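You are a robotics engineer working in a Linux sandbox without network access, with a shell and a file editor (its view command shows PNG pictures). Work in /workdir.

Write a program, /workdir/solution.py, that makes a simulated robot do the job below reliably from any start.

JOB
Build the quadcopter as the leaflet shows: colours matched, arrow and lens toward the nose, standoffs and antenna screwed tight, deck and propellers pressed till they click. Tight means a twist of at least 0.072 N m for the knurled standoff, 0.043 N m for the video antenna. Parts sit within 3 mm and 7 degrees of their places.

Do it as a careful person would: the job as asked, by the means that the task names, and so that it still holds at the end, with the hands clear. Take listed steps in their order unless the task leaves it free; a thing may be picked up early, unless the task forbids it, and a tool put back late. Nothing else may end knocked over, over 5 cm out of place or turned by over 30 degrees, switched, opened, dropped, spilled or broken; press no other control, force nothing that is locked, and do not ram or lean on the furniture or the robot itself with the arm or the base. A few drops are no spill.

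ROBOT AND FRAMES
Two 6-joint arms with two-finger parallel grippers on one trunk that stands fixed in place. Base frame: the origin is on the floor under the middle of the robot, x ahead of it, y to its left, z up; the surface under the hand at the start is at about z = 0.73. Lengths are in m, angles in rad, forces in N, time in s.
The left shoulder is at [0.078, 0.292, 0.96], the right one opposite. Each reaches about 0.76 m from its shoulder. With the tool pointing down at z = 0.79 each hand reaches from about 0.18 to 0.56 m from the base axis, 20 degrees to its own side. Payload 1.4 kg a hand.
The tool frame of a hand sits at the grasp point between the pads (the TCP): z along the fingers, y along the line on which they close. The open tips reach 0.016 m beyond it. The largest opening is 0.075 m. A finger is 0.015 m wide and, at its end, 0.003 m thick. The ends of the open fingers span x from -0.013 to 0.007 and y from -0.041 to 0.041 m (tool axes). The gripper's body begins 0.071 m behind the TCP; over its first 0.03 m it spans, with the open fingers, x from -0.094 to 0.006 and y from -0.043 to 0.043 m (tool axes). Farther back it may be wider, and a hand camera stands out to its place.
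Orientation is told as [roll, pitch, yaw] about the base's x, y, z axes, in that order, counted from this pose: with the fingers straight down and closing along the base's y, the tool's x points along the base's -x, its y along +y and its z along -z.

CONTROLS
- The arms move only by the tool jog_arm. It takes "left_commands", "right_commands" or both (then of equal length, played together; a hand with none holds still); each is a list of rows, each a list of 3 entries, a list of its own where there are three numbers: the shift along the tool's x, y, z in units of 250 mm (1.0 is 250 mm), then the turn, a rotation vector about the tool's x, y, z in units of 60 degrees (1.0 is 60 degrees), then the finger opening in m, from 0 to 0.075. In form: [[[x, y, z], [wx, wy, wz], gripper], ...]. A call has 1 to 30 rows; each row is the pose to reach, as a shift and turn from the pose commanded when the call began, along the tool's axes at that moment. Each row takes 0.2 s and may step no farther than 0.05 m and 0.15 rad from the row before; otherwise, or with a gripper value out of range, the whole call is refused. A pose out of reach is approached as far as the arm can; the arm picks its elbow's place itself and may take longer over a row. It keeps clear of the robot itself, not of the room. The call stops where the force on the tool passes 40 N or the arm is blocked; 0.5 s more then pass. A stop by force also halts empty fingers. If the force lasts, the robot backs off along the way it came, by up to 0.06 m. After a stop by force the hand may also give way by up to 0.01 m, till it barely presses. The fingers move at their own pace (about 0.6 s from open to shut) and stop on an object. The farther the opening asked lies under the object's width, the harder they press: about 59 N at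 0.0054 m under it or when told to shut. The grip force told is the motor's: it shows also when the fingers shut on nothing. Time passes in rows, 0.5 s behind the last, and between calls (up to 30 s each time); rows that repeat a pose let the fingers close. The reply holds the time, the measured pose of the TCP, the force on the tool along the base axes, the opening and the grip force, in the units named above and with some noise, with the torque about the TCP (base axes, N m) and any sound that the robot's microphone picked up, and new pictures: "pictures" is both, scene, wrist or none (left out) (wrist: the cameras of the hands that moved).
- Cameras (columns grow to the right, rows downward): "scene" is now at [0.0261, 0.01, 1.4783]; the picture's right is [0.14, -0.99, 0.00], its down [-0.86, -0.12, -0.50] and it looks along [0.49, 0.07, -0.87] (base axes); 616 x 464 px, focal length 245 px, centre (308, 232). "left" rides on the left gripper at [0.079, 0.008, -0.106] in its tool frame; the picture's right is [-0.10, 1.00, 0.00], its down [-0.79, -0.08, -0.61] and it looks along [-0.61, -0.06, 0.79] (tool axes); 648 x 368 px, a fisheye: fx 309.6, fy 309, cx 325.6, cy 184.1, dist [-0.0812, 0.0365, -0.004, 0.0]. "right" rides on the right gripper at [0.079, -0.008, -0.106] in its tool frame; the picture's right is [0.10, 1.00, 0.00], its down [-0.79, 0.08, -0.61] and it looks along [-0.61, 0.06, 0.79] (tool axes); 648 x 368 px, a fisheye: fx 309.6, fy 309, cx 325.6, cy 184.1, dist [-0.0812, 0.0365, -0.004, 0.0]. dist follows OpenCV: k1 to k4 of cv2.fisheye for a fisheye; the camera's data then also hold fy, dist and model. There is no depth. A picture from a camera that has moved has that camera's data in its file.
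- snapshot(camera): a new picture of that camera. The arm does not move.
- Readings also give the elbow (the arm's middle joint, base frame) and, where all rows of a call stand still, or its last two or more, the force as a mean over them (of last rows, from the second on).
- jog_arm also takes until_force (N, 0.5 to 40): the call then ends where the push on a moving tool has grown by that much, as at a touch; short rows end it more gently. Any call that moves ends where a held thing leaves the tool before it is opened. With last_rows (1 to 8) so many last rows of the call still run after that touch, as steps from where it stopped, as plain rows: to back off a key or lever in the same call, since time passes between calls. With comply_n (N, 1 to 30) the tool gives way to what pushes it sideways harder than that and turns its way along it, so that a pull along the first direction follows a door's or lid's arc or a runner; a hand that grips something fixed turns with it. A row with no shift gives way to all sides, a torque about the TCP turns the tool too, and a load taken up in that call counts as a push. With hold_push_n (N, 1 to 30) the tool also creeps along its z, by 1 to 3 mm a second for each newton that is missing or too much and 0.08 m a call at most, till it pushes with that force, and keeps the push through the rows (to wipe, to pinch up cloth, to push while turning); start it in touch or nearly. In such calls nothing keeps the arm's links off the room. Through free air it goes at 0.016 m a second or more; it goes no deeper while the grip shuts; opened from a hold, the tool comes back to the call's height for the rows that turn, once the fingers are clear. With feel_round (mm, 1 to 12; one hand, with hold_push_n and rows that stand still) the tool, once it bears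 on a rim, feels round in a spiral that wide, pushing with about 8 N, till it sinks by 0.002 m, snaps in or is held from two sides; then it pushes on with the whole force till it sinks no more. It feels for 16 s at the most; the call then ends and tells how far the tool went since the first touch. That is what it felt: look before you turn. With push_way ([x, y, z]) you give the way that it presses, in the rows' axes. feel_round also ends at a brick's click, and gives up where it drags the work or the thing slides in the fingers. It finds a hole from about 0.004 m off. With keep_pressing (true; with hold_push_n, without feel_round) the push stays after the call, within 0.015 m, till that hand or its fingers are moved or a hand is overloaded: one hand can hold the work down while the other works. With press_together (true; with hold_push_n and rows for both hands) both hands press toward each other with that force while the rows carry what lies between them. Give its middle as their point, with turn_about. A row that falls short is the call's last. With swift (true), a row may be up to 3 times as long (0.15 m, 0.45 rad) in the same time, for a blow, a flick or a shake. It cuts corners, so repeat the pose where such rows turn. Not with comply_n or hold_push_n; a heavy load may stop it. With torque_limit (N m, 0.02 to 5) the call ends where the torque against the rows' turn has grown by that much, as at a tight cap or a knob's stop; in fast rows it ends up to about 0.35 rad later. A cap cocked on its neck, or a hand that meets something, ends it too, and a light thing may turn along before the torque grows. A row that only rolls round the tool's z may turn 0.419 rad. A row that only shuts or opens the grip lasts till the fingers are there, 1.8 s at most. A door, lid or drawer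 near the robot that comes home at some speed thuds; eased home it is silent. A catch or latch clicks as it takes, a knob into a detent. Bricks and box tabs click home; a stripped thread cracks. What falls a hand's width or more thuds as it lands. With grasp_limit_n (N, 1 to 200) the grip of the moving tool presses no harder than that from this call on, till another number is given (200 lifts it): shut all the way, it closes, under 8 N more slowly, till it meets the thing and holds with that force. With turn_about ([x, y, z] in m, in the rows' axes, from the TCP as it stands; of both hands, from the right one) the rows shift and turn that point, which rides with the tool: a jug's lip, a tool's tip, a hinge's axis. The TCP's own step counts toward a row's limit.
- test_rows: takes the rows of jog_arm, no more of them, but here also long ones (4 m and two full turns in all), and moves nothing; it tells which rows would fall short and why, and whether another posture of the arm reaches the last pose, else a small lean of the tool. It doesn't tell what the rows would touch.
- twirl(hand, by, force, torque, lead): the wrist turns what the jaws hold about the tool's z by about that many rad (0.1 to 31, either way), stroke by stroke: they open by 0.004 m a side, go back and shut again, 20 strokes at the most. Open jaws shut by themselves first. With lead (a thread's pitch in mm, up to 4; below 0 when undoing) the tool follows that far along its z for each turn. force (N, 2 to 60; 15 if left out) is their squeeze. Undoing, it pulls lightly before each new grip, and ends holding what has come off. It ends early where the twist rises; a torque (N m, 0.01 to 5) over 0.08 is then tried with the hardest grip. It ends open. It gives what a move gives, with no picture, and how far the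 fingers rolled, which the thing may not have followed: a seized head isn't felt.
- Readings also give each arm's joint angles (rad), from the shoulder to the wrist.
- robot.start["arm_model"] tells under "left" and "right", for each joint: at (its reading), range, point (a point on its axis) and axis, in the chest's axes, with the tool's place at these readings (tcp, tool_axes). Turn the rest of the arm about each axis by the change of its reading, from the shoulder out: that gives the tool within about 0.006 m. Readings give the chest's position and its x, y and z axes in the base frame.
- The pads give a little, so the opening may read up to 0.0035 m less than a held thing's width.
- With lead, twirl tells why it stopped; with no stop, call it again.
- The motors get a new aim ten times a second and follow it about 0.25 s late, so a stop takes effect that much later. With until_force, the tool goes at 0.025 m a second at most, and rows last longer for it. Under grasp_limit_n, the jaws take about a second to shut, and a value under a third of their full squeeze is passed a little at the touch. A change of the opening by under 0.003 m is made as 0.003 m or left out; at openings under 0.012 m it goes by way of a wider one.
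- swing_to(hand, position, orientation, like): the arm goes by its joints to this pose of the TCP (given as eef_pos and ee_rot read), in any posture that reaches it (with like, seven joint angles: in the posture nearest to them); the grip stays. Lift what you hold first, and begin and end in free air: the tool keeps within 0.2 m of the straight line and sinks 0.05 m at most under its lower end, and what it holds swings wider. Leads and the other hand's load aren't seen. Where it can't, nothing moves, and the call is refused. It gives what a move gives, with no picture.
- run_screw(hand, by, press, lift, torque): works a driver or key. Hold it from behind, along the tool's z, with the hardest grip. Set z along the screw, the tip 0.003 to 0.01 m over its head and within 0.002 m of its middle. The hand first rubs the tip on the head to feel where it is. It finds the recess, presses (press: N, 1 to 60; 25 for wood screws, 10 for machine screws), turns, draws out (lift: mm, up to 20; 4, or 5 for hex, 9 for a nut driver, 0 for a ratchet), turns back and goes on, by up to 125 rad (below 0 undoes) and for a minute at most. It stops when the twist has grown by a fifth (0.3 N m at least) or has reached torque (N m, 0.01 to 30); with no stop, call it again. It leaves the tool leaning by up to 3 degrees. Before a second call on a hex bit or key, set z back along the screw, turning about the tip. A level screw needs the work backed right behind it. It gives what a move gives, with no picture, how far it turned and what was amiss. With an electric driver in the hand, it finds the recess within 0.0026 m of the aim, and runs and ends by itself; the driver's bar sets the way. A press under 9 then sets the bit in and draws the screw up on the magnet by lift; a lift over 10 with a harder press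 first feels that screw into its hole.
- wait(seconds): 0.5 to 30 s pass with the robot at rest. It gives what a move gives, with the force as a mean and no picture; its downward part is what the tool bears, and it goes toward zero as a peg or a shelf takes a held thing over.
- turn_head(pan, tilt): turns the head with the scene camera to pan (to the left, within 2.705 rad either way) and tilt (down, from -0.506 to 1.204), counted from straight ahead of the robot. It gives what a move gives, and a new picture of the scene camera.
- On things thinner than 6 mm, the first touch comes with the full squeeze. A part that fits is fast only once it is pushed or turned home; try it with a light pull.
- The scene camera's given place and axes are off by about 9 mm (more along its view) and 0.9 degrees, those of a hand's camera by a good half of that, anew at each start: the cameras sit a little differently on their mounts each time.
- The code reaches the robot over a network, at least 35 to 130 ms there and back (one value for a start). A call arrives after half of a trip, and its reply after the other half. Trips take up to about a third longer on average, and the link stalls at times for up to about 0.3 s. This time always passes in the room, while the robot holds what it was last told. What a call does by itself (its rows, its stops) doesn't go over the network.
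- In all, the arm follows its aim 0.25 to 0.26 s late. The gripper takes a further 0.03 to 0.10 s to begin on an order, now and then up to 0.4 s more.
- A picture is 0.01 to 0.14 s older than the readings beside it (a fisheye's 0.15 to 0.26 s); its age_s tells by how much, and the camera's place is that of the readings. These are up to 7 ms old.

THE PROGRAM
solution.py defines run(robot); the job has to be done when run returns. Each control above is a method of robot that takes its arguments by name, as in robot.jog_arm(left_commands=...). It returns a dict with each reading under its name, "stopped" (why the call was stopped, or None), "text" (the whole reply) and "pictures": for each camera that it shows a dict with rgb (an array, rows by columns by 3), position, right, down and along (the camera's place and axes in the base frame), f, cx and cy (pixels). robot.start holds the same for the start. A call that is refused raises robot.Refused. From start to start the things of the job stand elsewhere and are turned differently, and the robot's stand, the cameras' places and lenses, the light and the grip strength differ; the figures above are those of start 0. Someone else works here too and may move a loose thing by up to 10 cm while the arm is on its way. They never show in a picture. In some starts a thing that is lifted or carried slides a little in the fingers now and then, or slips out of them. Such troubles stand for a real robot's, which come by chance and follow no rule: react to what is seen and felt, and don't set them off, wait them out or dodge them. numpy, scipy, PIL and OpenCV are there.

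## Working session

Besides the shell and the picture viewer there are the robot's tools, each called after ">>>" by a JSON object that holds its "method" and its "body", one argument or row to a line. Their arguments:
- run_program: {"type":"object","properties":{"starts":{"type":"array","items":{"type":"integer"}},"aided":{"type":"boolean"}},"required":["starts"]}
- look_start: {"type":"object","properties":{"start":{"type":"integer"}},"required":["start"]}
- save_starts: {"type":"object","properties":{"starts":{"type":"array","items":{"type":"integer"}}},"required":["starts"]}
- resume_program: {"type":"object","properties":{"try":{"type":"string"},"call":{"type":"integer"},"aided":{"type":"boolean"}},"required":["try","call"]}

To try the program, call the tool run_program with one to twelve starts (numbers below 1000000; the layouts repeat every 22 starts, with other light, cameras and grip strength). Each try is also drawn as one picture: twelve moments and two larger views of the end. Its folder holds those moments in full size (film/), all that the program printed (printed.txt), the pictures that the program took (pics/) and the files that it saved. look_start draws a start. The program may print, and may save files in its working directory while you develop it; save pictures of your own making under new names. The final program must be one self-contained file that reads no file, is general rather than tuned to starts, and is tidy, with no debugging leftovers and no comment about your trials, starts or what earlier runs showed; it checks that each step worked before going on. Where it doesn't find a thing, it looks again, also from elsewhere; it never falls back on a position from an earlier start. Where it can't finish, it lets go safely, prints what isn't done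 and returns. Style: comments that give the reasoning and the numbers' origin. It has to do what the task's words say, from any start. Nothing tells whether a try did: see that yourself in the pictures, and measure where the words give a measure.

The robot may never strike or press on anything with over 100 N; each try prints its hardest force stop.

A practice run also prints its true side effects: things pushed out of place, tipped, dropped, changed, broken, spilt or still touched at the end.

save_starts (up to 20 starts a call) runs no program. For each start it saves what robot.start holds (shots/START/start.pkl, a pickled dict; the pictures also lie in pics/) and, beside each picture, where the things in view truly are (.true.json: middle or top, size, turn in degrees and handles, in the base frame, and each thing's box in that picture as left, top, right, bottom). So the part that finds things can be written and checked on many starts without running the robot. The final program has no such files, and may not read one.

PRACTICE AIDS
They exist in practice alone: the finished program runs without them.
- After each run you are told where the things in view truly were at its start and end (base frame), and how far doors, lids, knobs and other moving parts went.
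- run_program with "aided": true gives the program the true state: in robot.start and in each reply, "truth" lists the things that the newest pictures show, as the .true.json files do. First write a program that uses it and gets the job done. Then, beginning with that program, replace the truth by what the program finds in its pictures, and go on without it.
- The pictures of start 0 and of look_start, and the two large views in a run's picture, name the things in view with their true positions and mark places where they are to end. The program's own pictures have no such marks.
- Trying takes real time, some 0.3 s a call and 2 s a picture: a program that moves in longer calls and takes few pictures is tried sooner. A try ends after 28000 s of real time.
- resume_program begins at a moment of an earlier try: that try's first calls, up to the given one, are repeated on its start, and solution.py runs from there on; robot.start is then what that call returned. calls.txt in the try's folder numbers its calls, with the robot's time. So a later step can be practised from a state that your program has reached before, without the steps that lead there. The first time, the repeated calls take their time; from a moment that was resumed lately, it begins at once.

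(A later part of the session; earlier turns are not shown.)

```bash
cd /workdir && cat src/m_handle.py
```

```text
# ---------------------------------------------------------------------------
# Picking things up and setting them down.
# ---------------------------------------------------------------------------

NUDGED = spread(4, 0, 0, 3)  # how far a touch may push a thing on the table


class Handler(Driver):
    def __init__(self, robot):
        super().__init__(robot)
        self.shunned = []  # grips that have failed: the thing, the hand and the tool's pose
        self.task = None  # the thing that is being built in
        self.troubled = False
        self.sweeps = 0  # how often the whole table has been looked over again

    def planner(self, thing, *gone):
        return Planner(self.world, thing, [(hand, T) for other, hand, T in self.shunned if other is thing], gone)

    def sight(self, thing, picture):
        """Makes sure that the thing lies about where it is believed to, and faces the way that it seemed to from afar."""
        quality = self.world.follow(thing, picture, NUDGED)
        if quality < SURE and thing.kind in ("flight controller", "nose camera", "receiver"):
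            turns = self.world.turns_of(thing, thing.pose)
            quality = self.world.choose(thing, turns, spread(2, 0.5, 1, 5), [picture], 1.0, max(quality + 0.1, GOOD)) or quality
        if not quality:
            thing.miss()
            raise Trouble("the " + thing.kind + " isn't where it was")
        if thing.kind == "standoff":
            self.world.tell_ends(thing, [picture])

    def grips_it(self, hand):
        return hand.width - 0.006 < hand.gap < hand.width + 0.003

    def slip(self, hand):
        """How a thing may slide between the pads: mostly downward, and turning the more the farther its weight hangs out."""
        thing, across, pad = hand.held, hand.pose[:3, 1], apply(hand.pose, PAD_MIDDLE)
        down, out = UP - across * across[2], norm((apply(thing.pose, centre_of_mass(thing.shape)) - pad)[:2])
        slides = np.outer(down, down) * 0.003 ** 2 + (np.eye(3) - np.outer(across, across)) * 0.001 ** 2
        turns = np.outer(across, across) * (min(2 + 0.4 * out / MM, 8) * DEG) ** 2
        A = lever(thing.pose[:3, 3] - pad)
        return A @ (block_diag(slides, turns) + spread(0.2, 0.2, 0.5, 0.5)) @ A.T

    def check_hold(self, hand, picture):
        """Makes sure that the thing is still in the fingers, and finds out whether it has slid or swung. It is often
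        too dark there to be seen well, so it counts as unmoved unless another pose fits clearly better."""
        thing, world = hand.held, self.world
        if not self.grips_it(hand):
            raise Trouble("the " + thing.kind + " has slipped out")
        if thing.kind.endswith("propeller"):  # it is held by its round hub
            thing.loosen(twice(thing.pose[:3, :3]) @ spread(0, 0, 0, 5) @ twice(thing.pose[:3, :3]).T)
        slip, pad = self.slip(hand), hand.pose @ pose(None, PAD_MIDDLE)
        quality = world.observe(thing, picture, slip, GOOD + 0.05).quality
        if quality < GOOD + 0.05:
            poses = [pad @ pose(rot_y(a * DEG)) @ inv(pad) @ thing.pose for a in (0, -20, 20, -40, 40, -65, 65)]
            if thing.kind.endswith("propeller"):
                poses += [thing.pose @ pose(rot_z(a * DEG)) for a in (-10, 10, -20, 20, -32, 32, -45, 45)]
            if not world.choose(thing, poses, 4 * slip, [picture], 1.0, max(quality + 0.2, FAIR)) and quality < 0.2:
                raise Trouble("the " + thing.kind + " isn't in the fingers as it was")

    def opening_at(self, T, width):
        """As wide as there is room for, since the arm now and then lands 3 or 4 mm off its aim."""
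        spares = SPARE + np.arange(4) * 0.0015
        gaps = np.minimum(width + 2 * spares, WIDEST)
        return gaps[np.argmin(self.world.ground().cramp(np.tile(T, (len(gaps), 1, 1)), gaps) - spares / 0.01)]

    def easiest(self, planner):
        """The easiest way to get at the thing: a grip, or else a rake, if it is loose and has no good grip where it lies."""
        thing, grip = planner.thing, planner.at_rest()
        loose = thing.kind != "antenna" and not any(other.built or other is self.world.frame for other in self.world.overlapping(thing))
        rake = planner.rake() if loose and grip.cost > 13 else Plan()
        return rake if rake.cost < grip.cost + 8 else grip

    def clear_way(self, thing, cost):
        """Puts aside a neighbour without which the thing is much easier to get at. Tells whether there was one."""
        near = [other for other in self.world.loose() if norm(other.middle - thing.middle) < 0.2]
        for other in sorted(near, key=lambda other: -other.middle[2]):
            if other not in [thing] + self.world.overlapping(thing) and self.easiest(self.planner(thing, other)).cost < cost - 15:
                self.put_aside(other)
                return True
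        return False

    def approach(self, thing, weigh):
        """Hovers over the thing as weigh(planner) plans to grip it, and returns that plan."""
        for _ in range(9):
            planner, planned = self.planner(thing), thing.pose
            plan = self.easiest(planner)
            if thing is self.task and plan.cost > 40 and self.clear_way(thing, plan.cost):
                continue
            plan = plan if plan.width == 0 else weigh(planner)
            if not np.isfinite(plan.cost):
                thing.found = thing.built  # another look may show more room
                raise Trouble("no grip fits the " + thing.kind)
            hand = plan.hand
            self.park(self.world.other(hand))
            hand.arm.opening = self.opening_at(planned @ plan.grip, plan.width) if plan.width else RAKE_GAP
            self.travel(hand, raised(planned @ plan.grip, HOVER))
            self.sight(thing, self.look(hand))
            change = step_between(planned @ plan.grip, thing.pose @ plan.grip)
            if norm(change[:3]) < 0.005 and norm(change[3:]) < 8 * DEG:
                if plan.width:
                    return plan
                self.rake(hand, thing, plan.grip, plan.goal[:3, 3] - planned[:3, 3])
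        raise Trouble("the " + thing.kind + " can't be got at")

    def rake(self, hand, thing, grip, by):
        """A light push keeps the fingers down. The thing may turn or stay behind, so it is then looked for anew."""
        T = thing.pose @ grip
        self.shunned.append((thing, hand, T))
        self.close_in(hand, raised(T, 0.015))
        self.descend(hand, T, 0.002)
        start = pose(T[:3, :3], hand.pose[:3, 3])
        self.lean_on(hand, 2)
        thing.local, thing.found = shifted(thing.pose, by), False
        self.push_along(hand, straight(start, shifted(start, by), 0.005), 2)
        self.ease(hand)
        self.rise(hand, HOVER)
        self.find(thing)

    def grasp(self, thing, weigh):
        plan = self.approach(thing, weigh)
        hand, T = plan.hand, thing.pose @ plan.grip
        # What is too flat to be held above the table is held with the fingertips on it.
        flat = apply(T, SKIN[:, :3])[:, 2].min() < TABLE + 0.0013
        x, y, z = apply(T, [(x, y, 0.016) for x in (-0.007, 0, 0.006) for y in np.linspace(-0.5, 0.5, 9) * plan.width]).T
        self.shunned.append((thing, hand, T))
        self.close_in(hand, raised(T, np.clip((heights(thing.shape, thing.pose, x, y)[0] - z).max() + 0.003, 0.008, 0.022)))
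        if self.descend(hand, raised(T, -0.0015 * flat), 0.0015 + 0.001 * flat) > 0.003 + 0.0015 * flat:
            raise Trouble("a finger met something at the " + thing.kind)
        hand.width = plan.width
        self.set_fingers(hand, 0)
        if not self.grips_it(hand):
            self.set_fingers(hand, plan.width + 2 * SPARE)
            if not thing.built:
                thing.miss()
            raise Trouble("the fingers missed the " + thing.kind)
        self.shunned.pop()
        # The pads have centred the thing and squared it.
        thing.attach(hand)
        contact = apply(plan.grip, PAD_MIDDLE)
        R = swing(thing.local[:3, :3] @ plan.grip[:3, 1], np.array([0, 1.0, 0])) @ thing.local[:3, :3]
        thing.local = pose(R, apply(thing.local, contact) * (1, 0, 1) - R @ contact)
        thing.loosen(spread(0.8, 0.3, 1, 1.5))
        hand.held = thing
        return plan

    def pick(self, thing, weigh):
        plan = self.grasp(thing, weigh)
        self.rise(plan.hand, HOVER)
        if not self.grips_it(plan.hand):
            raise Trouble("the " + thing.kind + " has slipped out")
        return plan

    def let_go(self, hand, onto=None):
        """Takes the push off, opens the fingers a little and lifts them off."""
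        thing, hand.held = hand.held, None
        thing.attach(onto)
        self.ease(hand)
        self.open_up(hand, hand.width + 2 * RELEASE + 0.002)
        self.rise(hand, HOVER)

    def open_up(self, hand, opening):
        """Fingers that have slid down over the walls of a pocket hold on to these; then they open farther."""
        for _ in range(3):
            self.set_fingers(hand, opening)
            if hand.gap < opening + 0.0004 or hand.arm.squeeze < 2:
                break
            opening = hand.gap + 0.004

    def set_down(self, hand, goal):
        thing = hand.held
        self.travel(hand, raised(goal, HOVER) @ inv(thing.local))
        self.check_hold(hand, self.look(hand))
        self.shunned.append((thing, hand, goal @ inv(thing.local)))
        self.close_in(hand, raised(goal, 0.007) @ inv(thing.local))
        if self.descend(hand, raised(goal, -0.002) @ inv(thing.local), 0.003) > 0.012:
            raise Trouble("the " + thing.kind + " doesn't get down to the table")
        self.shunned.pop()
        self.let_go(hand)
        thing.loosen(spread(1, 1.5, 2, 2))
        self.world.lay(thing)
        self.sight(thing, self.look(hand))

    def put_aside(self, thing):
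        plan = self.pick(thing, Planner.aside)
        self.set_down(plan.hand, plan.goal)

    def uncover(self, thing):
        for other in self.world.overlapping(thing):
            if other in self.world.loose() and self.world.bottom(other) > self.world.bottom(thing):
                self.put_aside(other)

    def fetch(self, thing, targets):
        """Takes the thing in a grip that suits one of the targets, setting it down on the way as needed."""
        self.uncover(thing)
        for _ in range(5):
            plan = self.pick(thing, lambda planner: planner.onto(targets))
            if plan.number is not None:
                return plan
            self.set_down(plan.hand, plan.goal)
        raise Trouble("no grip takes the " + thing.kind + " to its place")

    def recover(self):
        """After trouble: ends with both hands empty and above all things."""
        for hand in self.hands if self.troubled else []:
            thing = hand.held
            if thing and (thing.built or not self.grips_it(hand)):
                hand.held, thing.found = None, thing.built
                thing.attach(thing.place[0] if thing.built else None)
            if not hand.held and not hand.arm.opening:
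                self.open_up(hand, hand.gap + 2 * SPARE)
            if hand.pose[2, 3] < TABLE + 0.1:
                self.rise(hand, HOVER)
            if hand.held:
                self.lay_down(hand)
        self.troubled = False

    def lay_down(self, hand):
        """Sets down what the hand holds at a free spot, however it hangs; failing that, right where it is."""
        thing = hand.held
        with suppress(Trouble):
            plan = self.planner(thing).from_hand(hand)
            if np.isfinite(plan.cost):
                self.set_down(hand, plan.goal)
        if hand.held and self.grips_it(hand):
            points, ground = np.vstack([apply(thing.pose, thing.shape.points), apply(hand.pose, SKIN[:, :3])]), self.world.ground(thing)
            with suppress(Trouble):
                self.descend(hand, raised(hand.pose, (TABLE + ground.top[ground.cells(points)] * 1e-4 - points[:, 2]).max()), 0.003)
        if hand.held:
            self.let_go(hand)
            thing.found = False

    def look_around(self, at):
        """Pictures of a place on the table in three different postures, from 0.18 m or as near as a hand gets."""
        at, world = np.r_[at[:2], TABLE], self.world
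        yaws, leans, ranges = (v.ravel() for v in np.meshgrid(np.arange(24) * 15 * DEG, np.array([15, 0, -15, -30, -45]) * DEG, [0.18, 0.26, 0.34]))
        turns = rot_z(yaws) @ rot_y(leans) @ DOWN
        tools, ground = pose(turns, at - ranges[:, None] * turns[:, :, 2]), world.ground()
        cramp = ground.cramp(tools, 0.04) + leaning(tools) + (ranges - 0.18) / 0.02
        costs = {hand: cramp + posture(world, ground, hand, tools, 0.04) for hand in self.hands}
        hand, pictures = min(costs, key=lambda hand: np.minimum(np.sort(costs[hand])[:20], 30).sum()), []
        self.park(world.other(hand))
        hand.arm.opening, cost = 0.04, costs[hand]
        while len(pictures) < 3 and np.isfinite(cost.min()):
            self.travel(hand, tools[cost.argmin()])
            pictures.append(self.look(hand))
            cost = cost + 8 * np.maximum(1 - np.abs(wrap(yaws - yaws[cost.argmin()])) / (80 * DEG), 0)
        return pictures

    def look_everywhere(self, shift=0.0):
        for hand in self.hands:
            self.park(hand)
            hand.arm.opening = WIDEST
        pictures = [picture.develop() for picture in self.survey(shift)]
        self.review(pictures, Chart(pictures))

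    def look_at(self, at):
        pictures = self.look_around(at)
        if pictures:
            self.review(pictures, Chart(pictures, at[:2] - 0.22, at[:2] + 0.22))

    def review(self, pictures, chart):
        self.world.review(pictures, chart)
        self.present()

    def find(self, thing):
        """Looks for a missing thing: where it last was, under things that don't lie flat, all over the table,
        and closely at the places that looked most like it."""
        world = self.world
        if not thing.found and thing.quality:
            self.look_at(thing.middle)
        for other in world.known(world.frame):
            if not thing.found and not thing.quality and world.propped(other):
                at = other.middle
                self.put_aside(other)
                self.look_at(at)
        if not thing.found:
            self.sweeps += 1
            self.look_everywhere(0.03 * (-1) ** (self.sweeps + 1))
        for at in thing.hints:
            if not thing.found:
                self.look_at(at)
        if not thing.found:
            raise Trouble("the " + thing.kind + " is nowhere to be seen")
```

```bash
cd /workdir && cat src/j_world.py
```

```text
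# ---------------------------------------------------------------------------
# What is known of the hands and the things.
# ---------------------------------------------------------------------------

STILL = np.zeros((6, 6))


def evidence(S, information, pull):
    """The log likelihood of a measurement of errors with the covariance S."""
    A = np.eye(6) + S @ information
    return (pull @ np.linalg.solve(A, S @ pull) - np.linalg.slogdet(A)[1]) / 2


def spins(kind):
    """The turns about its z that leave a thing the same."""
    return rot_z(np.linspace(0, 2 * np.pi, SYMMETRY.get(kind, 1), endpoint=False))


class World:
    def __init__(self, arms):
        self.belief = Belief()
        self.hands = [Hand(self.belief, arm) for arm in arms]
        self.things = [Thing(self.belief, kind) for kind, count in KINDS.items() for _ in range(count)]
        self.frame, self.leaflet = self.all("frame")[0], Thing(self.belief, "leaflet")
        self.table = self.site = None

    def all(self, kind):
        return [thing for thing in self.things if thing.kind == kind]

    def known(self, *but):
        return [thing for thing in self.things + [self.leaflet] if thing.found and thing not in but]

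    def loose(self):
        """The parts that still lie about."""
        return [thing for thing in self.known(self.frame) if thing.kind not in FIXED and not thing.built]

    def other(self, hand):
        return self.hands[hand is self.hands[0]]

    def ground(self, *but):
        half = SHAPES["table"].high[:2] + (0.1, 0.15)
        ground = Ground([piece for thing in self.known(*but) for piece in thing.pieces()], self.table[:2] - half, self.table[:2] + half)
        ground.wall_in(self.table)
        return ground

    def fit(self, body, picture, pieces, others, slack, maybe=STILL, least=GOOD):
        """Fits the pieces, which move with the body, and takes the result in if it is good.
        maybe: how far the body would have gone if something has moved it."""
        T = body.pose
        H = body.motion(T[:3, 3]) - picture.hand.camera.motion(T[:3, 3])
        S = H @ self.belief.P @ H.T
        fit = Fit(picture, pieces, others, T, S + slack + maybe)
        if fit.quality > least:
            # Shapes and lenses aren't exact, however many edge points there are. The outline's size
            # is only true to half a pixel, which for a small thing leaves its distance and its tilt open.
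            sight, off = fit.edges.points.mean(axis=0) - picture.eye, 0.5 / norm(fit.edges.uv.std(axis=0))
            floor = spread(0.1, 0.1, *[max(0.25, 0.7 * off / DEG)] * 2)
            floor[:3, :3] += np.outer(sight, sight) * max(0.004, off) ** 2
            middle = lever(T[:3, 3] - fit.edges.points.mean(axis=0))
            floor = middle @ floor @ middle.T
            less = np.linalg.inv(np.eye(6) + fit.information @ floor)
            measured = less @ fit.information, less @ fit.pull
            fit.shifted = evidence(S + maybe, *measured) > evidence(S, *measured) + 1.5
            if fit.shifted:
                body.loosen(maybe)
            self.belief.update(H, *measured)
        return fit

    def observe_fingers(self, picture):
        picture.recall()
        hand = picture.hand
        others = [piece for thing in self.known() if norm(thing.middle - hand.pose[:3, 3]) < 0.12 for piece in thing.pieces()]
        return self.fit(hand, picture, hand.pieces()[:2], hand.pieces()[2:] + others, spread(0.5, 0.5, 0.1, 0.1))

    def find_fingers(self, hand, pictures):
        """A camera may sit 20 mm off along its view, and a fit that starts 10 mm off holds on to one finger only."""
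        before, tries = self.belief.save(), []
        for along in np.arange(-21, 22, 7) * MM:
            self.belief.restore(before)
            hand.camera.local = hand.camera.local @ pose(None, (0, 0, along))
            tries.append((sum(self.observe_fingers(picture).quality for picture in pictures) - abs(along), self.belief.save()))
        self.belief.restore(max(tries, key=lambda entry: entry[0])[1])

    def observe(self, thing, picture, maybe=STILL, least=GOOD):
        """The frame is fitted along with what is built on it, save the arms and propellers, which have play."""
        picture.recall()
        along = [other for other in self.load(thing) if not other.kind.startswith(("red", "blue"))]
        near = [other for other in self.known(thing, *along)
                if norm(other.middle - thing.middle) < other.shape.radius + thing.shape.radius + 0.06]
        others = [piece for body in near + [picture.hand] for piece in body.pieces()] + picture.beside
        pieces = [piece for body in [thing] + along for piece in body.pieces()]
        return self.fit(thing, picture, pieces, others, spread(0.5, 0.5, 0.3, 0.3), maybe, least)

    def follow(self, thing, picture, maybe):
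        """How well the thing is seen about where it is believed to be, or a few times as far from there as maybe;
        0 if it isn't. Close to the expected place a poorer fit will do."""
        before = self.belief.save()
        quality = self.observe(thing, picture, maybe, FAIR).quality
        if quality < GOOD + 0.05:
            near = self.belief.save()
            self.belief.restore(before)
            farther = self.observe(thing, picture, 12 * maybe).quality
            if farther > max(quality + 0.04, GOOD):
                return farther
            self.belief.restore(near)
        return quality * (quality > FAIR)

    def views(self, thing, pictures):
        """The pictures that show most of the thing from near enough, the best first."""
        points = apply(thing.pose, thing.shape.points[thing.shape.rank < 40 / len(thing.shape.rank)])
        worth = []
        for picture in pictures:
            picture.recall()
            uv = picture.project(points[None])
            share = (picture.lens.shows(uv) * sample(picture.free(), uv, cv2.INTER_NEAREST)).mean()
            distance = norm(picture.eye - thing.middle)
            worth.append(share / distance ** 2 if share > 0.45 and distance < 0.55 + thing.shape.radius else 0)
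        return [pictures[i] for i in np.argsort(worth)[::-1] if worth[i]]

    def appraise(self, thing, T, covariance, pictures):
        """Tries the thing at T, and tells how well the best of these pictures bear that out."""
        thing.put(thing.parent, T, covariance)
        views = self.views(thing, pictures)[:3] if len(pictures) > 1 else pictures
        qualities = sorted(self.observe(thing, picture).quality for picture in views)[-2:]
        return np.mean(qualities) if qualities else 0.0

    def choose(self, thing, poses, covariance, pictures, sure=1.0, least=GOOD):
        """Puts the thing at the one of these poses that the pictures show best, if any is good."""
        before, best, quality = self.belief.save(), None, least
        for T in poses:
            self.belief.restore(before)
            appraised = self.appraise(thing, T, covariance, pictures)
            if appraised > quality:
                best, quality = self.belief.save(), appraised
            if quality > sure:
                break
        self.belief.restore(best or before)
        return quality if best else 0.0

    def load(self, thing):
        """What is built on the thing."""
        return [other for other in self.known() if other.built] if thing is self.frame else []

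    def whole(self, thing):
        """The thing's shape with all that is built on it."""
        parts = [(other.shape, inv(thing.pose) @ other.pose) for other in self.load(thing)]
        solids = [turned(solid, T[:3, :3], T[:3, 3] / MM) for shape, T in parts for solid in shape.solids]
        return Shape(thing.shape.solids + solids, 8) if solids else thing.shape

    def search(self, thing, chart, turns, least, count=8):
        """Looks all over the chart for the thing, lying in one of the given ways. The best places are kept as hints."""
        pictures, known, shape = [view[0] for view in chart.views], self.known(thing, *self.load(thing)), self.whole(thing)
        places = sorted((place for R in turns for place in chart.places(thing.kind, shape, R, known, count)), key=lambda place: -place[0])
        poses = [T for score, T in places[:count] if score > places[0][0] - 0.2]
        thing.attach(None)
        several, before, ranked = len(pictures) > 1, self.belief.save(), []
        covariance = spread(3, 3, 3, max(4, 0.2 / thing.shape.radius)) if several else spread(20, 0.5, 0.7, 6)
        if thing.kind in FIXED:
            covariance = spread(5, 0.7, 0.1, 3)
        for T in poses:
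            ranked.append((self.appraise(thing, self.onto_others(thing, T, known), covariance, pictures) - thing.doubt(), thing.pose))
            self.belief.restore(before)
            if ranked[-1][0] > SURE + 0.04:
                break
        ranked.sort(key=lambda entry: -entry[0])
        best, quality, merit = None, 0.0, 0.0
        for appraised, T in ranked[:3 if least < SURE and several else 1]:
            for variants in (self.turns_of, self.leans_of)[:1 + (several and thing.kind not in FIXED)]:
                if appraised > 0.3 and quality <= SURE and (variants == self.turns_of or appraised < SURE):
                    self.belief.restore(before)
                    appraised = self.choose(thing, [T] + variants(thing, T), covariance, pictures, 1.0, 0.3)
                    T = thing.pose
            if appraised > max(least, merit + thing.doubt()) and quality <= SURE:
                best, quality, merit = self.belief.save(), appraised, appraised - thing.doubt()
        self.belief.restore(best or before)
        thing.hints = [apply(T, thing.shape.middle) for _, T in ranked[:2]]
        if best:
            thing.quality, thing.found, thing.stud = quality, True, 0.0
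            if thing.kind == "standoff":
                self.tell_ends(thing, self.views(thing, pictures)[:5])
        return thing.found

    def onto_others(self, thing, T, others):
        """The pose on the table, raised onto what is known to lie there."""
        x, y, _ = apply(T, thing.shape.points[thing.shape.rank < 60 / len(thing.shape.rank)]).T
        near = [other for other in others if norm(other.middle - T[:3, 3]) < other.shape.radius + 2 * thing.shape.radius]
        tops = np.max([TABLE + 0 * x] + [heights(other.shape, other.pose, x, y)[0] for other in near], axis=0)
        return T if thing.kind in FIXED or thing is self.frame else raised(T, np.percentile(tops, 60) - TABLE)

    def turns_of(self, thing, T):
        n, centre = TURNS.get(thing.kind, 1), pose(None, apply(T, thing.shape.middle))
        angles = np.arange(1, n) * 2 * np.pi / n / SYMMETRY.get(thing.kind, 1)
        return [centre @ pose(rot_z(a)) @ inv(centre) @ T for a in angles]

    def leans_of(self, thing, T):
        """Poses with one side, or all of it, up on something about 10 mm high, and poses rolled about its x."""
        lean, middle = 0.008 / thing.shape.radius, apply(T, thing.shape.middle)
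        turns = [rot_of(lean * np.array([np.cos(a), np.sin(a), 0])) @ T[:3, :3] for a in np.arange(6) * np.pi / 3]
        turns += [T[:3, :3] @ rot_x(a * DEG) for a in (-36, -18, 18, 36) if thing.kind.endswith(("arm", "propeller"))]
        return [raised(T, 0.009)] + [shifted(resting(thing.shape, R), (*middle[:2], TABLE)) for R in turns]

    def tell_ends(self, standoff, pictures):
        """Turns a standoff end for end if its stud is at the other one. The steel has nearly the table's colour, but
        from the side it is a ridge, and on the end face it is brighter than the brass, where the bore is darker."""
        middle, axis = apply(standoff.pose, (0, 0, 0.015)), standoff.pose[:3, 2]
        for picture in pictures:
            picture.recall()
            sight = middle - picture.eye
            for way in (1, -1):
                along, across = way * np.array([15, 17, 18, 19, 20]) * MM, np.array([-1, 0, 1, -4.3, -3.5, 3.5, 4.3]) * MM
                points = middle + along[:, None, None] * axis + across[:, None] * unit(np.cross(axis, sight))
                colour = sample(picture.colour, picture.project(points))
                ridge, facing = colour[:, :3].mean(axis=1) - colour[:, 3:].mean(axis=1), -way * axis @ unit(sight)
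                signs = (np.clip(facing / 0.4, 0, 1) * ridge[0, 0]
                         + max(1 - abs(facing) / 0.5, 0) * (np.abs(ridge[1:, 0]) - 2 * ridge[1:, 2]).mean())
                standoff.stud += way * np.clip(signs, -0.3, 0.3) * 0.3 / norm(sight)
        if standoff.stud < 0:
            standoff.stud *= -1
            standoff.local = standoff.local @ pose(rot_y(np.pi), (0, 0, 0.03))

    def overlapping(self, thing):
        """The other things that are over or under this one."""
        x, y, _ = apply(thing.pose, thing.shape.points[thing.shape.rank < 150 / len(thing.shape.rank)]).T
        return [other for other in self.known(thing, *self.load(thing)) if norm(other.middle - thing.middle) < other.shape.radius + thing.shape.radius
                and (heights(other.shape, other.pose, x, y)[0] > 0).any()]

    def bottom(self, thing):
        """The height of the thing's underside beneath its middle."""
        return TABLE - self.unrest(thing)[0]

    def unrest(self, thing):
        """How far the thing would have to rise and tip to rest on the bare table."""
        T = thing.pose
        downs = np.vstack([spins(thing.kind) @ -R[2] for R in rests(thing.kind)])
        down = downs[np.argmin(downs @ T[2, :3])]
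        height = ((thing.shape.corners - thing.shape.middle) @ down).max()
        return np.r_[TABLE + height - thing.middle[2], vector_of(swing(T[:3, :3] @ down, -UP))[:2]]

    def propped(self, thing):
        """Whether a loose thing seems to lie on something that isn't known."""
        return thing.kind not in FIXED and not thing.built and self.bottom(thing) > TABLE + 0.003 and not self.overlapping(thing)

    def lay(self, thing):
        """A thing that seems to rest on the bare table in one of its stable ways does so exactly."""
        miss = self.unrest(thing)
        H, noise = thing.motion(thing.middle)[2:5], np.diag(np.array([0.3 * MM, 0.3 * DEG, 0.3 * DEG]) ** 2)
        if miss @ np.linalg.solve(H @ self.belief.P @ H.T + 9 * noise, miss) < 20 and not self.overlapping(thing):
            self.belief.update(H, np.linalg.inv(noise), np.linalg.solve(noise, miss))

    def calibrate(self, pictures):
        """Sets the hands' errors by things that are easy to tell and lie flat, found in single pictures."""
        for hand in self.hands:
            own, cells = [picture for picture in pictures if picture.hand is hand], []
            for picture in own:
                picture.recall()
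                cells.append(picture.small[picture.bare(0.33, 0.62, 0.42)])
            cells = np.vstack(cells)
            hand.white = np.median(cells / cells.mean(axis=1, keepdims=True), axis=0).astype(np.float32)
            self.find_fingers(hand, [picture.develop() for picture in own[:2]])
        for picture in pictures:
            self.observe_fingers(picture.develop())
            chart, seen = None, 0
            for thing in sorted(self.things, key=lambda thing: not thing.found):
                if thing.found:
                    seen += bool(self.views(thing, [picture])) and self.observe(thing, picture).quality > GOOD
                elif thing.kind in LANDMARKS and seen < 3:
                    chart = chart or Chart([picture], picture.eye[:2] - (0.15, 0.33), picture.eye[:2] + (0.4, 0.33))
                    seen += self.search(thing, chart, rests(thing.kind)[:1], GOOD + 0.04, 1)

    def take_stock(self, pictures):
        self.calibrate(pictures)
        chart = Chart(pictures)
        self.table = chart.table()
        chart.bound(self.table)
        for thing in self.things:
            thing.found, thing.quality = False, 0.0
        self.leaflet.put(None, find_leaflet(pictures), STILL)
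        self.leaflet.found = True
        self.gather(self.things, chart)

    def gather(self, things, chart):
        """Looks for these things. Sure finds come first, so that no poorer look-alike takes their places.
        One that was seen before may have fallen and lie in any way."""
        for least in (SURE, GOOD + 0.04):
            for thing in things:
                ways = rests(thing.kind)
                usual, fallen = [ways[thing.kind == "standoff"]], thing.quality and thing is not self.frame
                if not thing.found and (least == SURE or not fallen):
                    self.search(thing, chart, usual, least)
                if not thing.found and fallen:
                    self.search(thing, chart, ways, least, 12)
        for thing in things:
            if thing.found:
                self.lay(thing)

    def review(self, pictures, chart):
        """Checks the loose things that the pictures show, and looks for all that are missing."""
        chart.bound(self.table)
        doubted = []
        for thing in self.known():
            views = self.views(thing, pictures)[:3] if thing.kind not in FIXED and not thing.built else []
            if len(views) > 1 and not sum(self.follow(thing, picture, NUDGED) for picture in views):
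                thing.found = False
                doubted.append(thing)
        self.gather([thing for thing in self.things if not thing.found and thing.kind not in FIXED], chart)
        for thing in doubted:  # what isn't seen anywhere else may just be hidden
            thing.found = True
```

```bash
cd /workdir && cat src/e_belief.py && cat devtail.py ex.py
```

```text
# ---------------------------------------------------------------------------
# One Kalman filter holds the errors of everything that is not known exactly:
# the joints' zeros, the cameras' mounts, and the pose of each thing relative to
# what carries it. So every picture improves the hands' calibration as well.
# ---------------------------------------------------------------------------

TABLE = 0.73


def lever(by):
    """Takes a small motion to the same motion told at a point that lies so far off."""
    A = np.eye(6)
    A[:3, 3:] = np.cross(np.eye(3), by).T
    return A


def twice(R):
    return np.kron(np.eye(2), R)


class Belief:
    def __init__(self):
        self.P = np.zeros((0, 0))
        self.bodies = []

    def enter(self, body, covariance):
        n, m = len(self.P), len(covariance)
        self.P = np.pad(self.P, (0, m))
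        self.P[n:, n:] = covariance
        self.bodies.append(body)
        return slice(n, n + m)

    def update(self, H, information, pull):
        """Takes in a measurement of H x, given as its information matrix and vector."""
        PH = self.P @ H.T
        gain = PH @ np.linalg.inv(np.eye(len(H)) + information @ H @ PH)
        P = self.P - gain @ information @ PH.T
        self.P = (P + P.T) / 2
        step = gain @ pull
        for body in self.bodies:
            body.correct(step[body.index])

    def save(self):
        return self.P.copy(), [dict(vars(body)) for body in self.bodies]

    def restore(self, saved):
        self.P = saved[0].copy()
        for body, state in zip(self.bodies, saved[1]):
            vars(body).update(state)

    def transform(self, index, rows):
        """The errors at index become rows times all the errors."""
        self.P[index] = rows @ self.P
        self.P[:, index] = self.P @ rows.T


class Body:
    """Something rigid that stands in the room (parent None) or is carried by another body."""

    def __init__(self, belief, parent, local, covariance):
        self.belief, self.parent, self.local = belief, parent, local
        self.index = belief.enter(self, covariance)

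    @property
    def pose(self):
        return self.local if self.parent is None else self.parent.pose @ self.local

    def correct(self, step):
        self.local = moved(self.local, step)

    def axes(self):
        return np.eye(6) if self.parent is None else twice(self.parent.pose[:3, :3])

    def motion(self, point):
        """How the errors move this body, at that point and in base axes."""
        H = np.zeros((6, len(self.belief.P))) if self.parent is None else self.parent.motion(point)
        H[:, self.index] += lever(point - self.pose[:3, 3]) @ self.axes()
        return H

    def attach(self, parent):
        T = self.pose
        H = self.motion(T[:3, 3]) - (0 if parent is None else parent.motion(T[:3, 3]))
        self.parent, self.local = parent, T if parent is None else inv(parent.pose) @ T
        self.belief.transform(self.index, self.axes().T @ H)

    def loosen(self, covariance):
        """It may have moved by that much, in base axes."""
        self.belief.P[self.index, self.index] += self.axes().T @ covariance @ self.axes()

    def put(self, parent, T, covariance):
        """Forgets what was known of the pose."""
        self.parent, self.local = parent, T if parent is None else inv(parent.pose) @ T
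        self.belief.P[self.index] = 0
        self.belief.P[:, self.index] = 0
        self.loosen(covariance)


class Thing(Body):
    def __init__(self, belief, kind):
        super().__init__(belief, None, np.eye(4), np.zeros((6, 6)))
        self.kind, self.shape = kind, SHAPES[kind]
        self.found = self.built = self.fast = False  # fast: also pressed or screwed home, where that is asked
        self.quality = self.stud = self.turned = 0.0
        self.hints, self.missed, self.place = [], [], None

    @property
    def middle(self):
        return apply(self.pose, self.shape.middle)

    def pieces(self):
        return [(self.shape, self.pose)]

    def miss(self):
        """It isn't where it was believed to be."""
        self.found = False
        self.missed.append(self.middle)

    def doubt(self):
        """What counts against its present place: a look-alike may lie where it was missed before."""
        return 0.08 * any(norm(self.middle - at) < 0.012 for at in self.missed)


# The hand cameras' nominal mounts, as the task gives them.
def mount_of(side):
    R = rot_z(-side * 5.6 * DEG) @ rot_y(-37.75 * DEG) @ rot_z(np.pi / 2)
    return pose(R, (0.0795, -side * 0.0078, -0.106))


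class Hand:
    """Where a hand truly is. Its arm's readings leave out the joints' zeros, how they bend under
    the arm's weight, the shoulder's true place, and a little sway that changes with the posture.
    The sizes of these come from comparing pictures of known things with the readings."""

    BENDING = np.array([0.0009, 0.003, 0.017, 0.010])  # rad for each N m, joints 2 to 5
    DOUBT = np.diag(np.r_[np.array([0.4, 0.4, 0.4, 2, 1.5, 2]) * DEG, 0.0003, 0.001, 0.008, 0.008] ** 2)
    SWAY = spread(0.6, 0.6, 0.2, 0.2)

    def __init__(self, belief, arm):
        self.belief, self.arm, self.name = belief, arm, arm.name
        self.shoulder = Body(belief, None, pose(rot_y(-0.016), arm.base), spread(5, 4, 0.15, 0))
        self.errors = np.r_[np.zeros(6), self.BENDING, np.zeros(6)]
        self.index = belief.enter(self, block_diag(self.DOUBT, self.SWAY))
        self.q, self.gap = arm.q, arm.gap
        self.correct(0)
        self.camera = Body(belief, self, mount_of(arm.side), spread(4.5, 4.5, 0.4, 0.4))
        self.white = self.held = None

    def correct(self, step):
        self.errors = self.errors + step
        self.pose = self.pose_at(self.q)

    def slack(self, q):
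        """How the errors change the joint angles."""
        return np.c_[np.eye(6), np.diag(self.arm.loads(q))[:, 1:5]]

    def offsets(self, q):
        return self.errors[:6] + self.arm.loads(q) * np.r_[0, self.errors[6:10], 0]

    def pose_at(self, q):
        T = self.arm.forward(q + self.offsets(q))
        return moved(self.shoulder.local @ shifted(T, -self.arm.base), self.errors[10:])

    def joints_for(self, T):
        """The readings at which the tool is truly at T."""
        q = self.arm.inverse(shifted(inv(self.shoulder.local) @ moved(T, -self.errors[10:]), self.arm.base))
        return q - self.offsets(q - self.offsets(q))

    def motion(self, point):
        H, slack = self.shoulder.motion(point), self.slack(self.q)
        H[:, self.index] = np.c_[self.arm.jacobian(self.q + slack @ self.errors[:10], point) @ slack,
                                 lever(point - self.pose[:3, 3])]
        return H

    def stand(self, q, gap):
        travel = norm(q - self.q)
        self.q, self.gap = q, gap
        keep = np.exp(-travel / 3 - (travel / 0.6) ** 2)
        sway = slice(self.index.stop - 6, self.index.stop)
        self.belief.P[sway] *= keep
        self.belief.P[:, sway] *= keep
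        self.belief.P[sway, sway] += (1 - keep ** 2) * self.SWAY
        self.correct(np.r_[np.zeros(10), (keep - 1) * self.errors[10:]])

    def pieces(self):
        fingers = [(shape, self.pose @ pose(None, (0, side * self.gap / 2, 0))) for shape, side in zip(FINGERS, (1, -1))]
        return fingers + [(PALM, self.pose)]


import pickle, time, traceback
KEEP=('fast','turned','missed','hints','stud','local','errors','found','quality','built','white','q','gap','width')
def state(W):
    B=W.belief.bodies;ix=lambda b:None if b is None else B.index(b)
    return (W.belief.P.astype(np.float32),[{**{k:v for k,v in vars(b).items() if k in KEEP},'_p':ix(getattr(b,'parent',None)),'_h':ix(getattr(b,'held',None)),'_pl':(ix(b.place[0]),b.place[1]) if getattr(b,'place',None) else None} for b in B],W.table,W.site,
            [{k:v for k,v in vars(h.arm).items()} for h in W.hands])
def set_state(W,st):
    B=W.belief.bodies;W.belief.P=st[0].astype(float);W.table,W.site=st[2:4]
    for b,v in zip(B,st[1]):
        v=dict(v);p=v.pop('_p');h=v.pop('_h',None);pl=v.pop('_pl',None);vars(b).update(v)
        if pl: b.place=(B[pl[0]],pl[1])
        if hasattr(b,'parent'): b.parent=None if p is None else B[p]
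        if hasattr(b,'held'): b.held=None if h is None else B[h]
    for h,a in zip(W.hands,st[4] if len(st)>4 else []): vars(h.arm).update(a)
    for h in W.hands: h.correct(0)
class Recorder:
    def __init__(s, robot, n=0):
        s.robot=robot; s.start=robot.start; s.Refused=robot.Refused; s.n=n; s.clock=0
        s.f=open('calls.pkl','wb'); s.put('start',{},robot.start)
    def put(s,name,kw,r):
        if isinstance(r,dict):
            s.clock=r.get('clock',s.clock)
            r=dict(r); r['pictures']={c:{**p,'rgb':cv2.imencode('.png',p['rgb'])[1]} for c,p in r.get('pictures',{}).items()}
        pickle.dump((name,kw,r,time.time(),time.process_time(),s.n),s.f); s.f.flush()
    def __getattr__(s,name):
        def call(**kw):
            s.n+=1
            try: r=getattr(s.robot,name)(**kw)
            except s.Refused as e: s.put(name,kw,str(e)); raise
            s.put(name,kw,r); return r
        return call
def fmt(v,k=1,d=1): return '['+' '.join('%.*f'%(d,x) for x in np.ravel(v)/k)+']'
def fstep(d): return fmt(d[:3],MM)+fmt(d[3:],DEG)
class Dev(Builder):
    def __init__(s,robot,resume=None):
        s.lf=open('log.txt','w');s.sf=open('states.pkl','wb')
        super().__init__(Recorder(robot,resume[0] if resume else 0))
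        if resume: set_state(s.world,resume[2]);s.note(robot.start)
        fit=s.world.fit
        def logged(body,picture,*a):
            T=inv(picture.hand.pose)@body.pose;f=fit(body,picture,*a);picture.recall()
            if s.loud: s.say('    fit',getattr(body,'kind','fingers'),'q%.2f n%d'%(f.quality,f.count),'SHIFT'*bool(f.shifted),fstep(step_between(T,inv(picture.hand.pose)@body.pose)))
            return f
        s.world.fit=logged;s.loud=bool(resume)
    def say(s,*a): print(s.robot.n,'%.0f'%s.robot.clock,*a,file=s.lf,flush=True)
    def keep(s,label): pickle.dump((s.robot.n,label,state(s.world)),s.sf);s.sf.flush()
    def note(s,reply):
        if reply.get('stopped'): s.say('  STOP',reply['stopped'][:130])
        if reply.get('heard'): s.say('  SOUND',reply['heard'])
        if 'out of reach' in reply.get('text',''): s.say('  OUT OF REACH')
        return super().note(reply)
    def look(s,hand):
        s.present();s.keep('look '+hand.name);s.say('  look',hand.name,'gap %.1f'%(hand.gap/MM),'F',fmt(hand.arm.force));return super().look(hand)
    def set_up(s):
        super().set_up();s.loud=True;s.say('found',', '.join('%s %.2f'%(t.kind,t.quality) for t in s.world.things if t.quality<.62))
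    def grasp(s,thing,weigh):
        s.keep('pick '+thing.kind)
        def w(p):
            plan=weigh(p)
            if plan.hand: s.say(' plan',thing.kind,fmt(thing.middle,MM,0),plan.hand.name,'lean %.0f cost %.1f'%(np.degrees(np.arccos(-(thing.pose@plan.grip)[2,2])),plan.cost),'to',plan.number,fmt(plan.goal[:3,3],MM,0),'pad',fmt(apply(plan.grip,PAD_MIDDLE),MM),'w %.0f'%(plan.width/MM))
            return plan
        plan=super().grasp(thing,w);s.say(' gripped, gap %.1f of %.1f'%(plan.hand.gap/MM,plan.width/MM));s.keep('picked '+thing.kind);return plan
    def rake(s,hand,thing,grip,by):
        p=thing.middle;T=thing.pose@grip;s.say(' SLIDE',thing.kind,fmt(p,MM,0),'by',fmt(by,MM,0),hand.name,'lean %.0f roll %.0f'%(np.degrees(np.arccos(-T[2,2])),np.degrees(np.arcsin(T[2,1]))))
        super().rake(hand,thing,grip,by);s.say(' slid',fmt(thing.middle-p,MM,0))
    def push_along(s,hand,poses,force,**o):
        r=super().push_along(hand,poses,force,**o);s.say('   pushed',force,'F',fmt(hand.arm.force),'M',fmt(hand.arm.torque,1,2),'miss',fstep(step_between(poses[-1],hand.pose)),'gap %.1f'%(hand.gap/MM),'turned %.1f'%s.task.turned if s.task else '');return r
    def lean_on(s,hand,force,q=None):
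        p=hand.pose[:3,3];r=super().lean_on(hand,force,q);s.say('   leant',force,'F',fmt(hand.arm.force),'moved',fmt(hand.pose[:3,3]-p,MM));return r
    def inspect(s,hand,bearer):
        p=super().inspect(hand,bearer)
        if hand.held and hand.held.place: b,pl=hand.held.place;s.say('   off seat',fstep(step_between(b.pose@pl,hand.held.pose)))
        else: s.say('   frame at',fmt(s.world.frame.pose[:3,3],MM),'%.1f'%(yaw_of(s.world.frame.pose)/DEG))
        return p
    def offset(s,thing,bearer,place):
        d=super().offset(thing,bearer,place)
        if s.robot.n!=getattr(s,'_n',0): s._n=s.robot.n;s.say('   at',fmt(d,MM),'lead %.1f'%SEATS[thing.kind][2],'F',fmt(thing.parent.arm.force))
        return d
    def lower(s,hand,bearer,place):
        ok=super().lower(hand,bearer,place);s.say('   lowered',ok);return ok
    def descend(s,hand,T,*a):
        n=s.robot.n;z=super().descend(hand,T,*a);s.say('   descended',s.robot.n-n,fmt(hand.pose[:3,3]-T[:3,3],MM),'F',fmt(hand.arm.force));return z
    def sits(s,t,bearer,place):
        m=pose(None,t.shape.middle);ok=super().sits(t,bearer,place);s.say('   sits',ok,fstep(step_between(bearer.pose@place@m,t.pose@m)));return ok
    def look_at(s,at): s.say(' look_at',fmt(at,MM,0));s.loud=False;super().look_at(at);s.loud=True;s.missing()
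    def look_everywhere(s,*a): s.say(' look_everywhere');s.keep('everywhere');s.loud=False;super().look_everywhere(*a);s.loud=True;s.missing()
    def missing(s): s.say(' missing',[t.kind for t in s.world.things if not t.found]);s.keep('reviewed')
    def attempt(s,step,*a):
        label=a[0] if a else step.__name__
        s.keep('step '+label);s.say('STEP',label,'cpu %.0f'%time.process_time())
        try: s.recover();step(*a)
        except Exception as e:
            s.troubled=True;s.fails=getattr(s,'fails',0)+1
            if isinstance(e,Trouble): s.say('TROUBLE',e);print(s.robot.n,str(e)[:50],end=' | ')
            else: s.say('CRASH',traceback.format_exc());print(s.robot.n,'CRASH',repr(e)[:60],end=' | ')
            return False
        for h in s.hands: h.arm.wary=0.0
        return True
    def build(s):
        undone=[]
        for kind in STEPS:
            left=lambda:not all(t.fast for t in s.world.all(kind));n=getattr(s,'fails',0)
            while left() and getattr(s,'fails',0)<min(n+6+2*KINDS[kind],25): s.attempt(s.advance,kind)
            if left(): undone.append(kind);s.task=None
        return undone
def resume_state(run,n):
    f=open('/workdir/runs/%s/states.pkl'%run,'rb');out=None
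    while True:
        try: c=pickle.load(f)
        except EOFError: return out
        if c[0]==n: out=c
Builder=Dev
```

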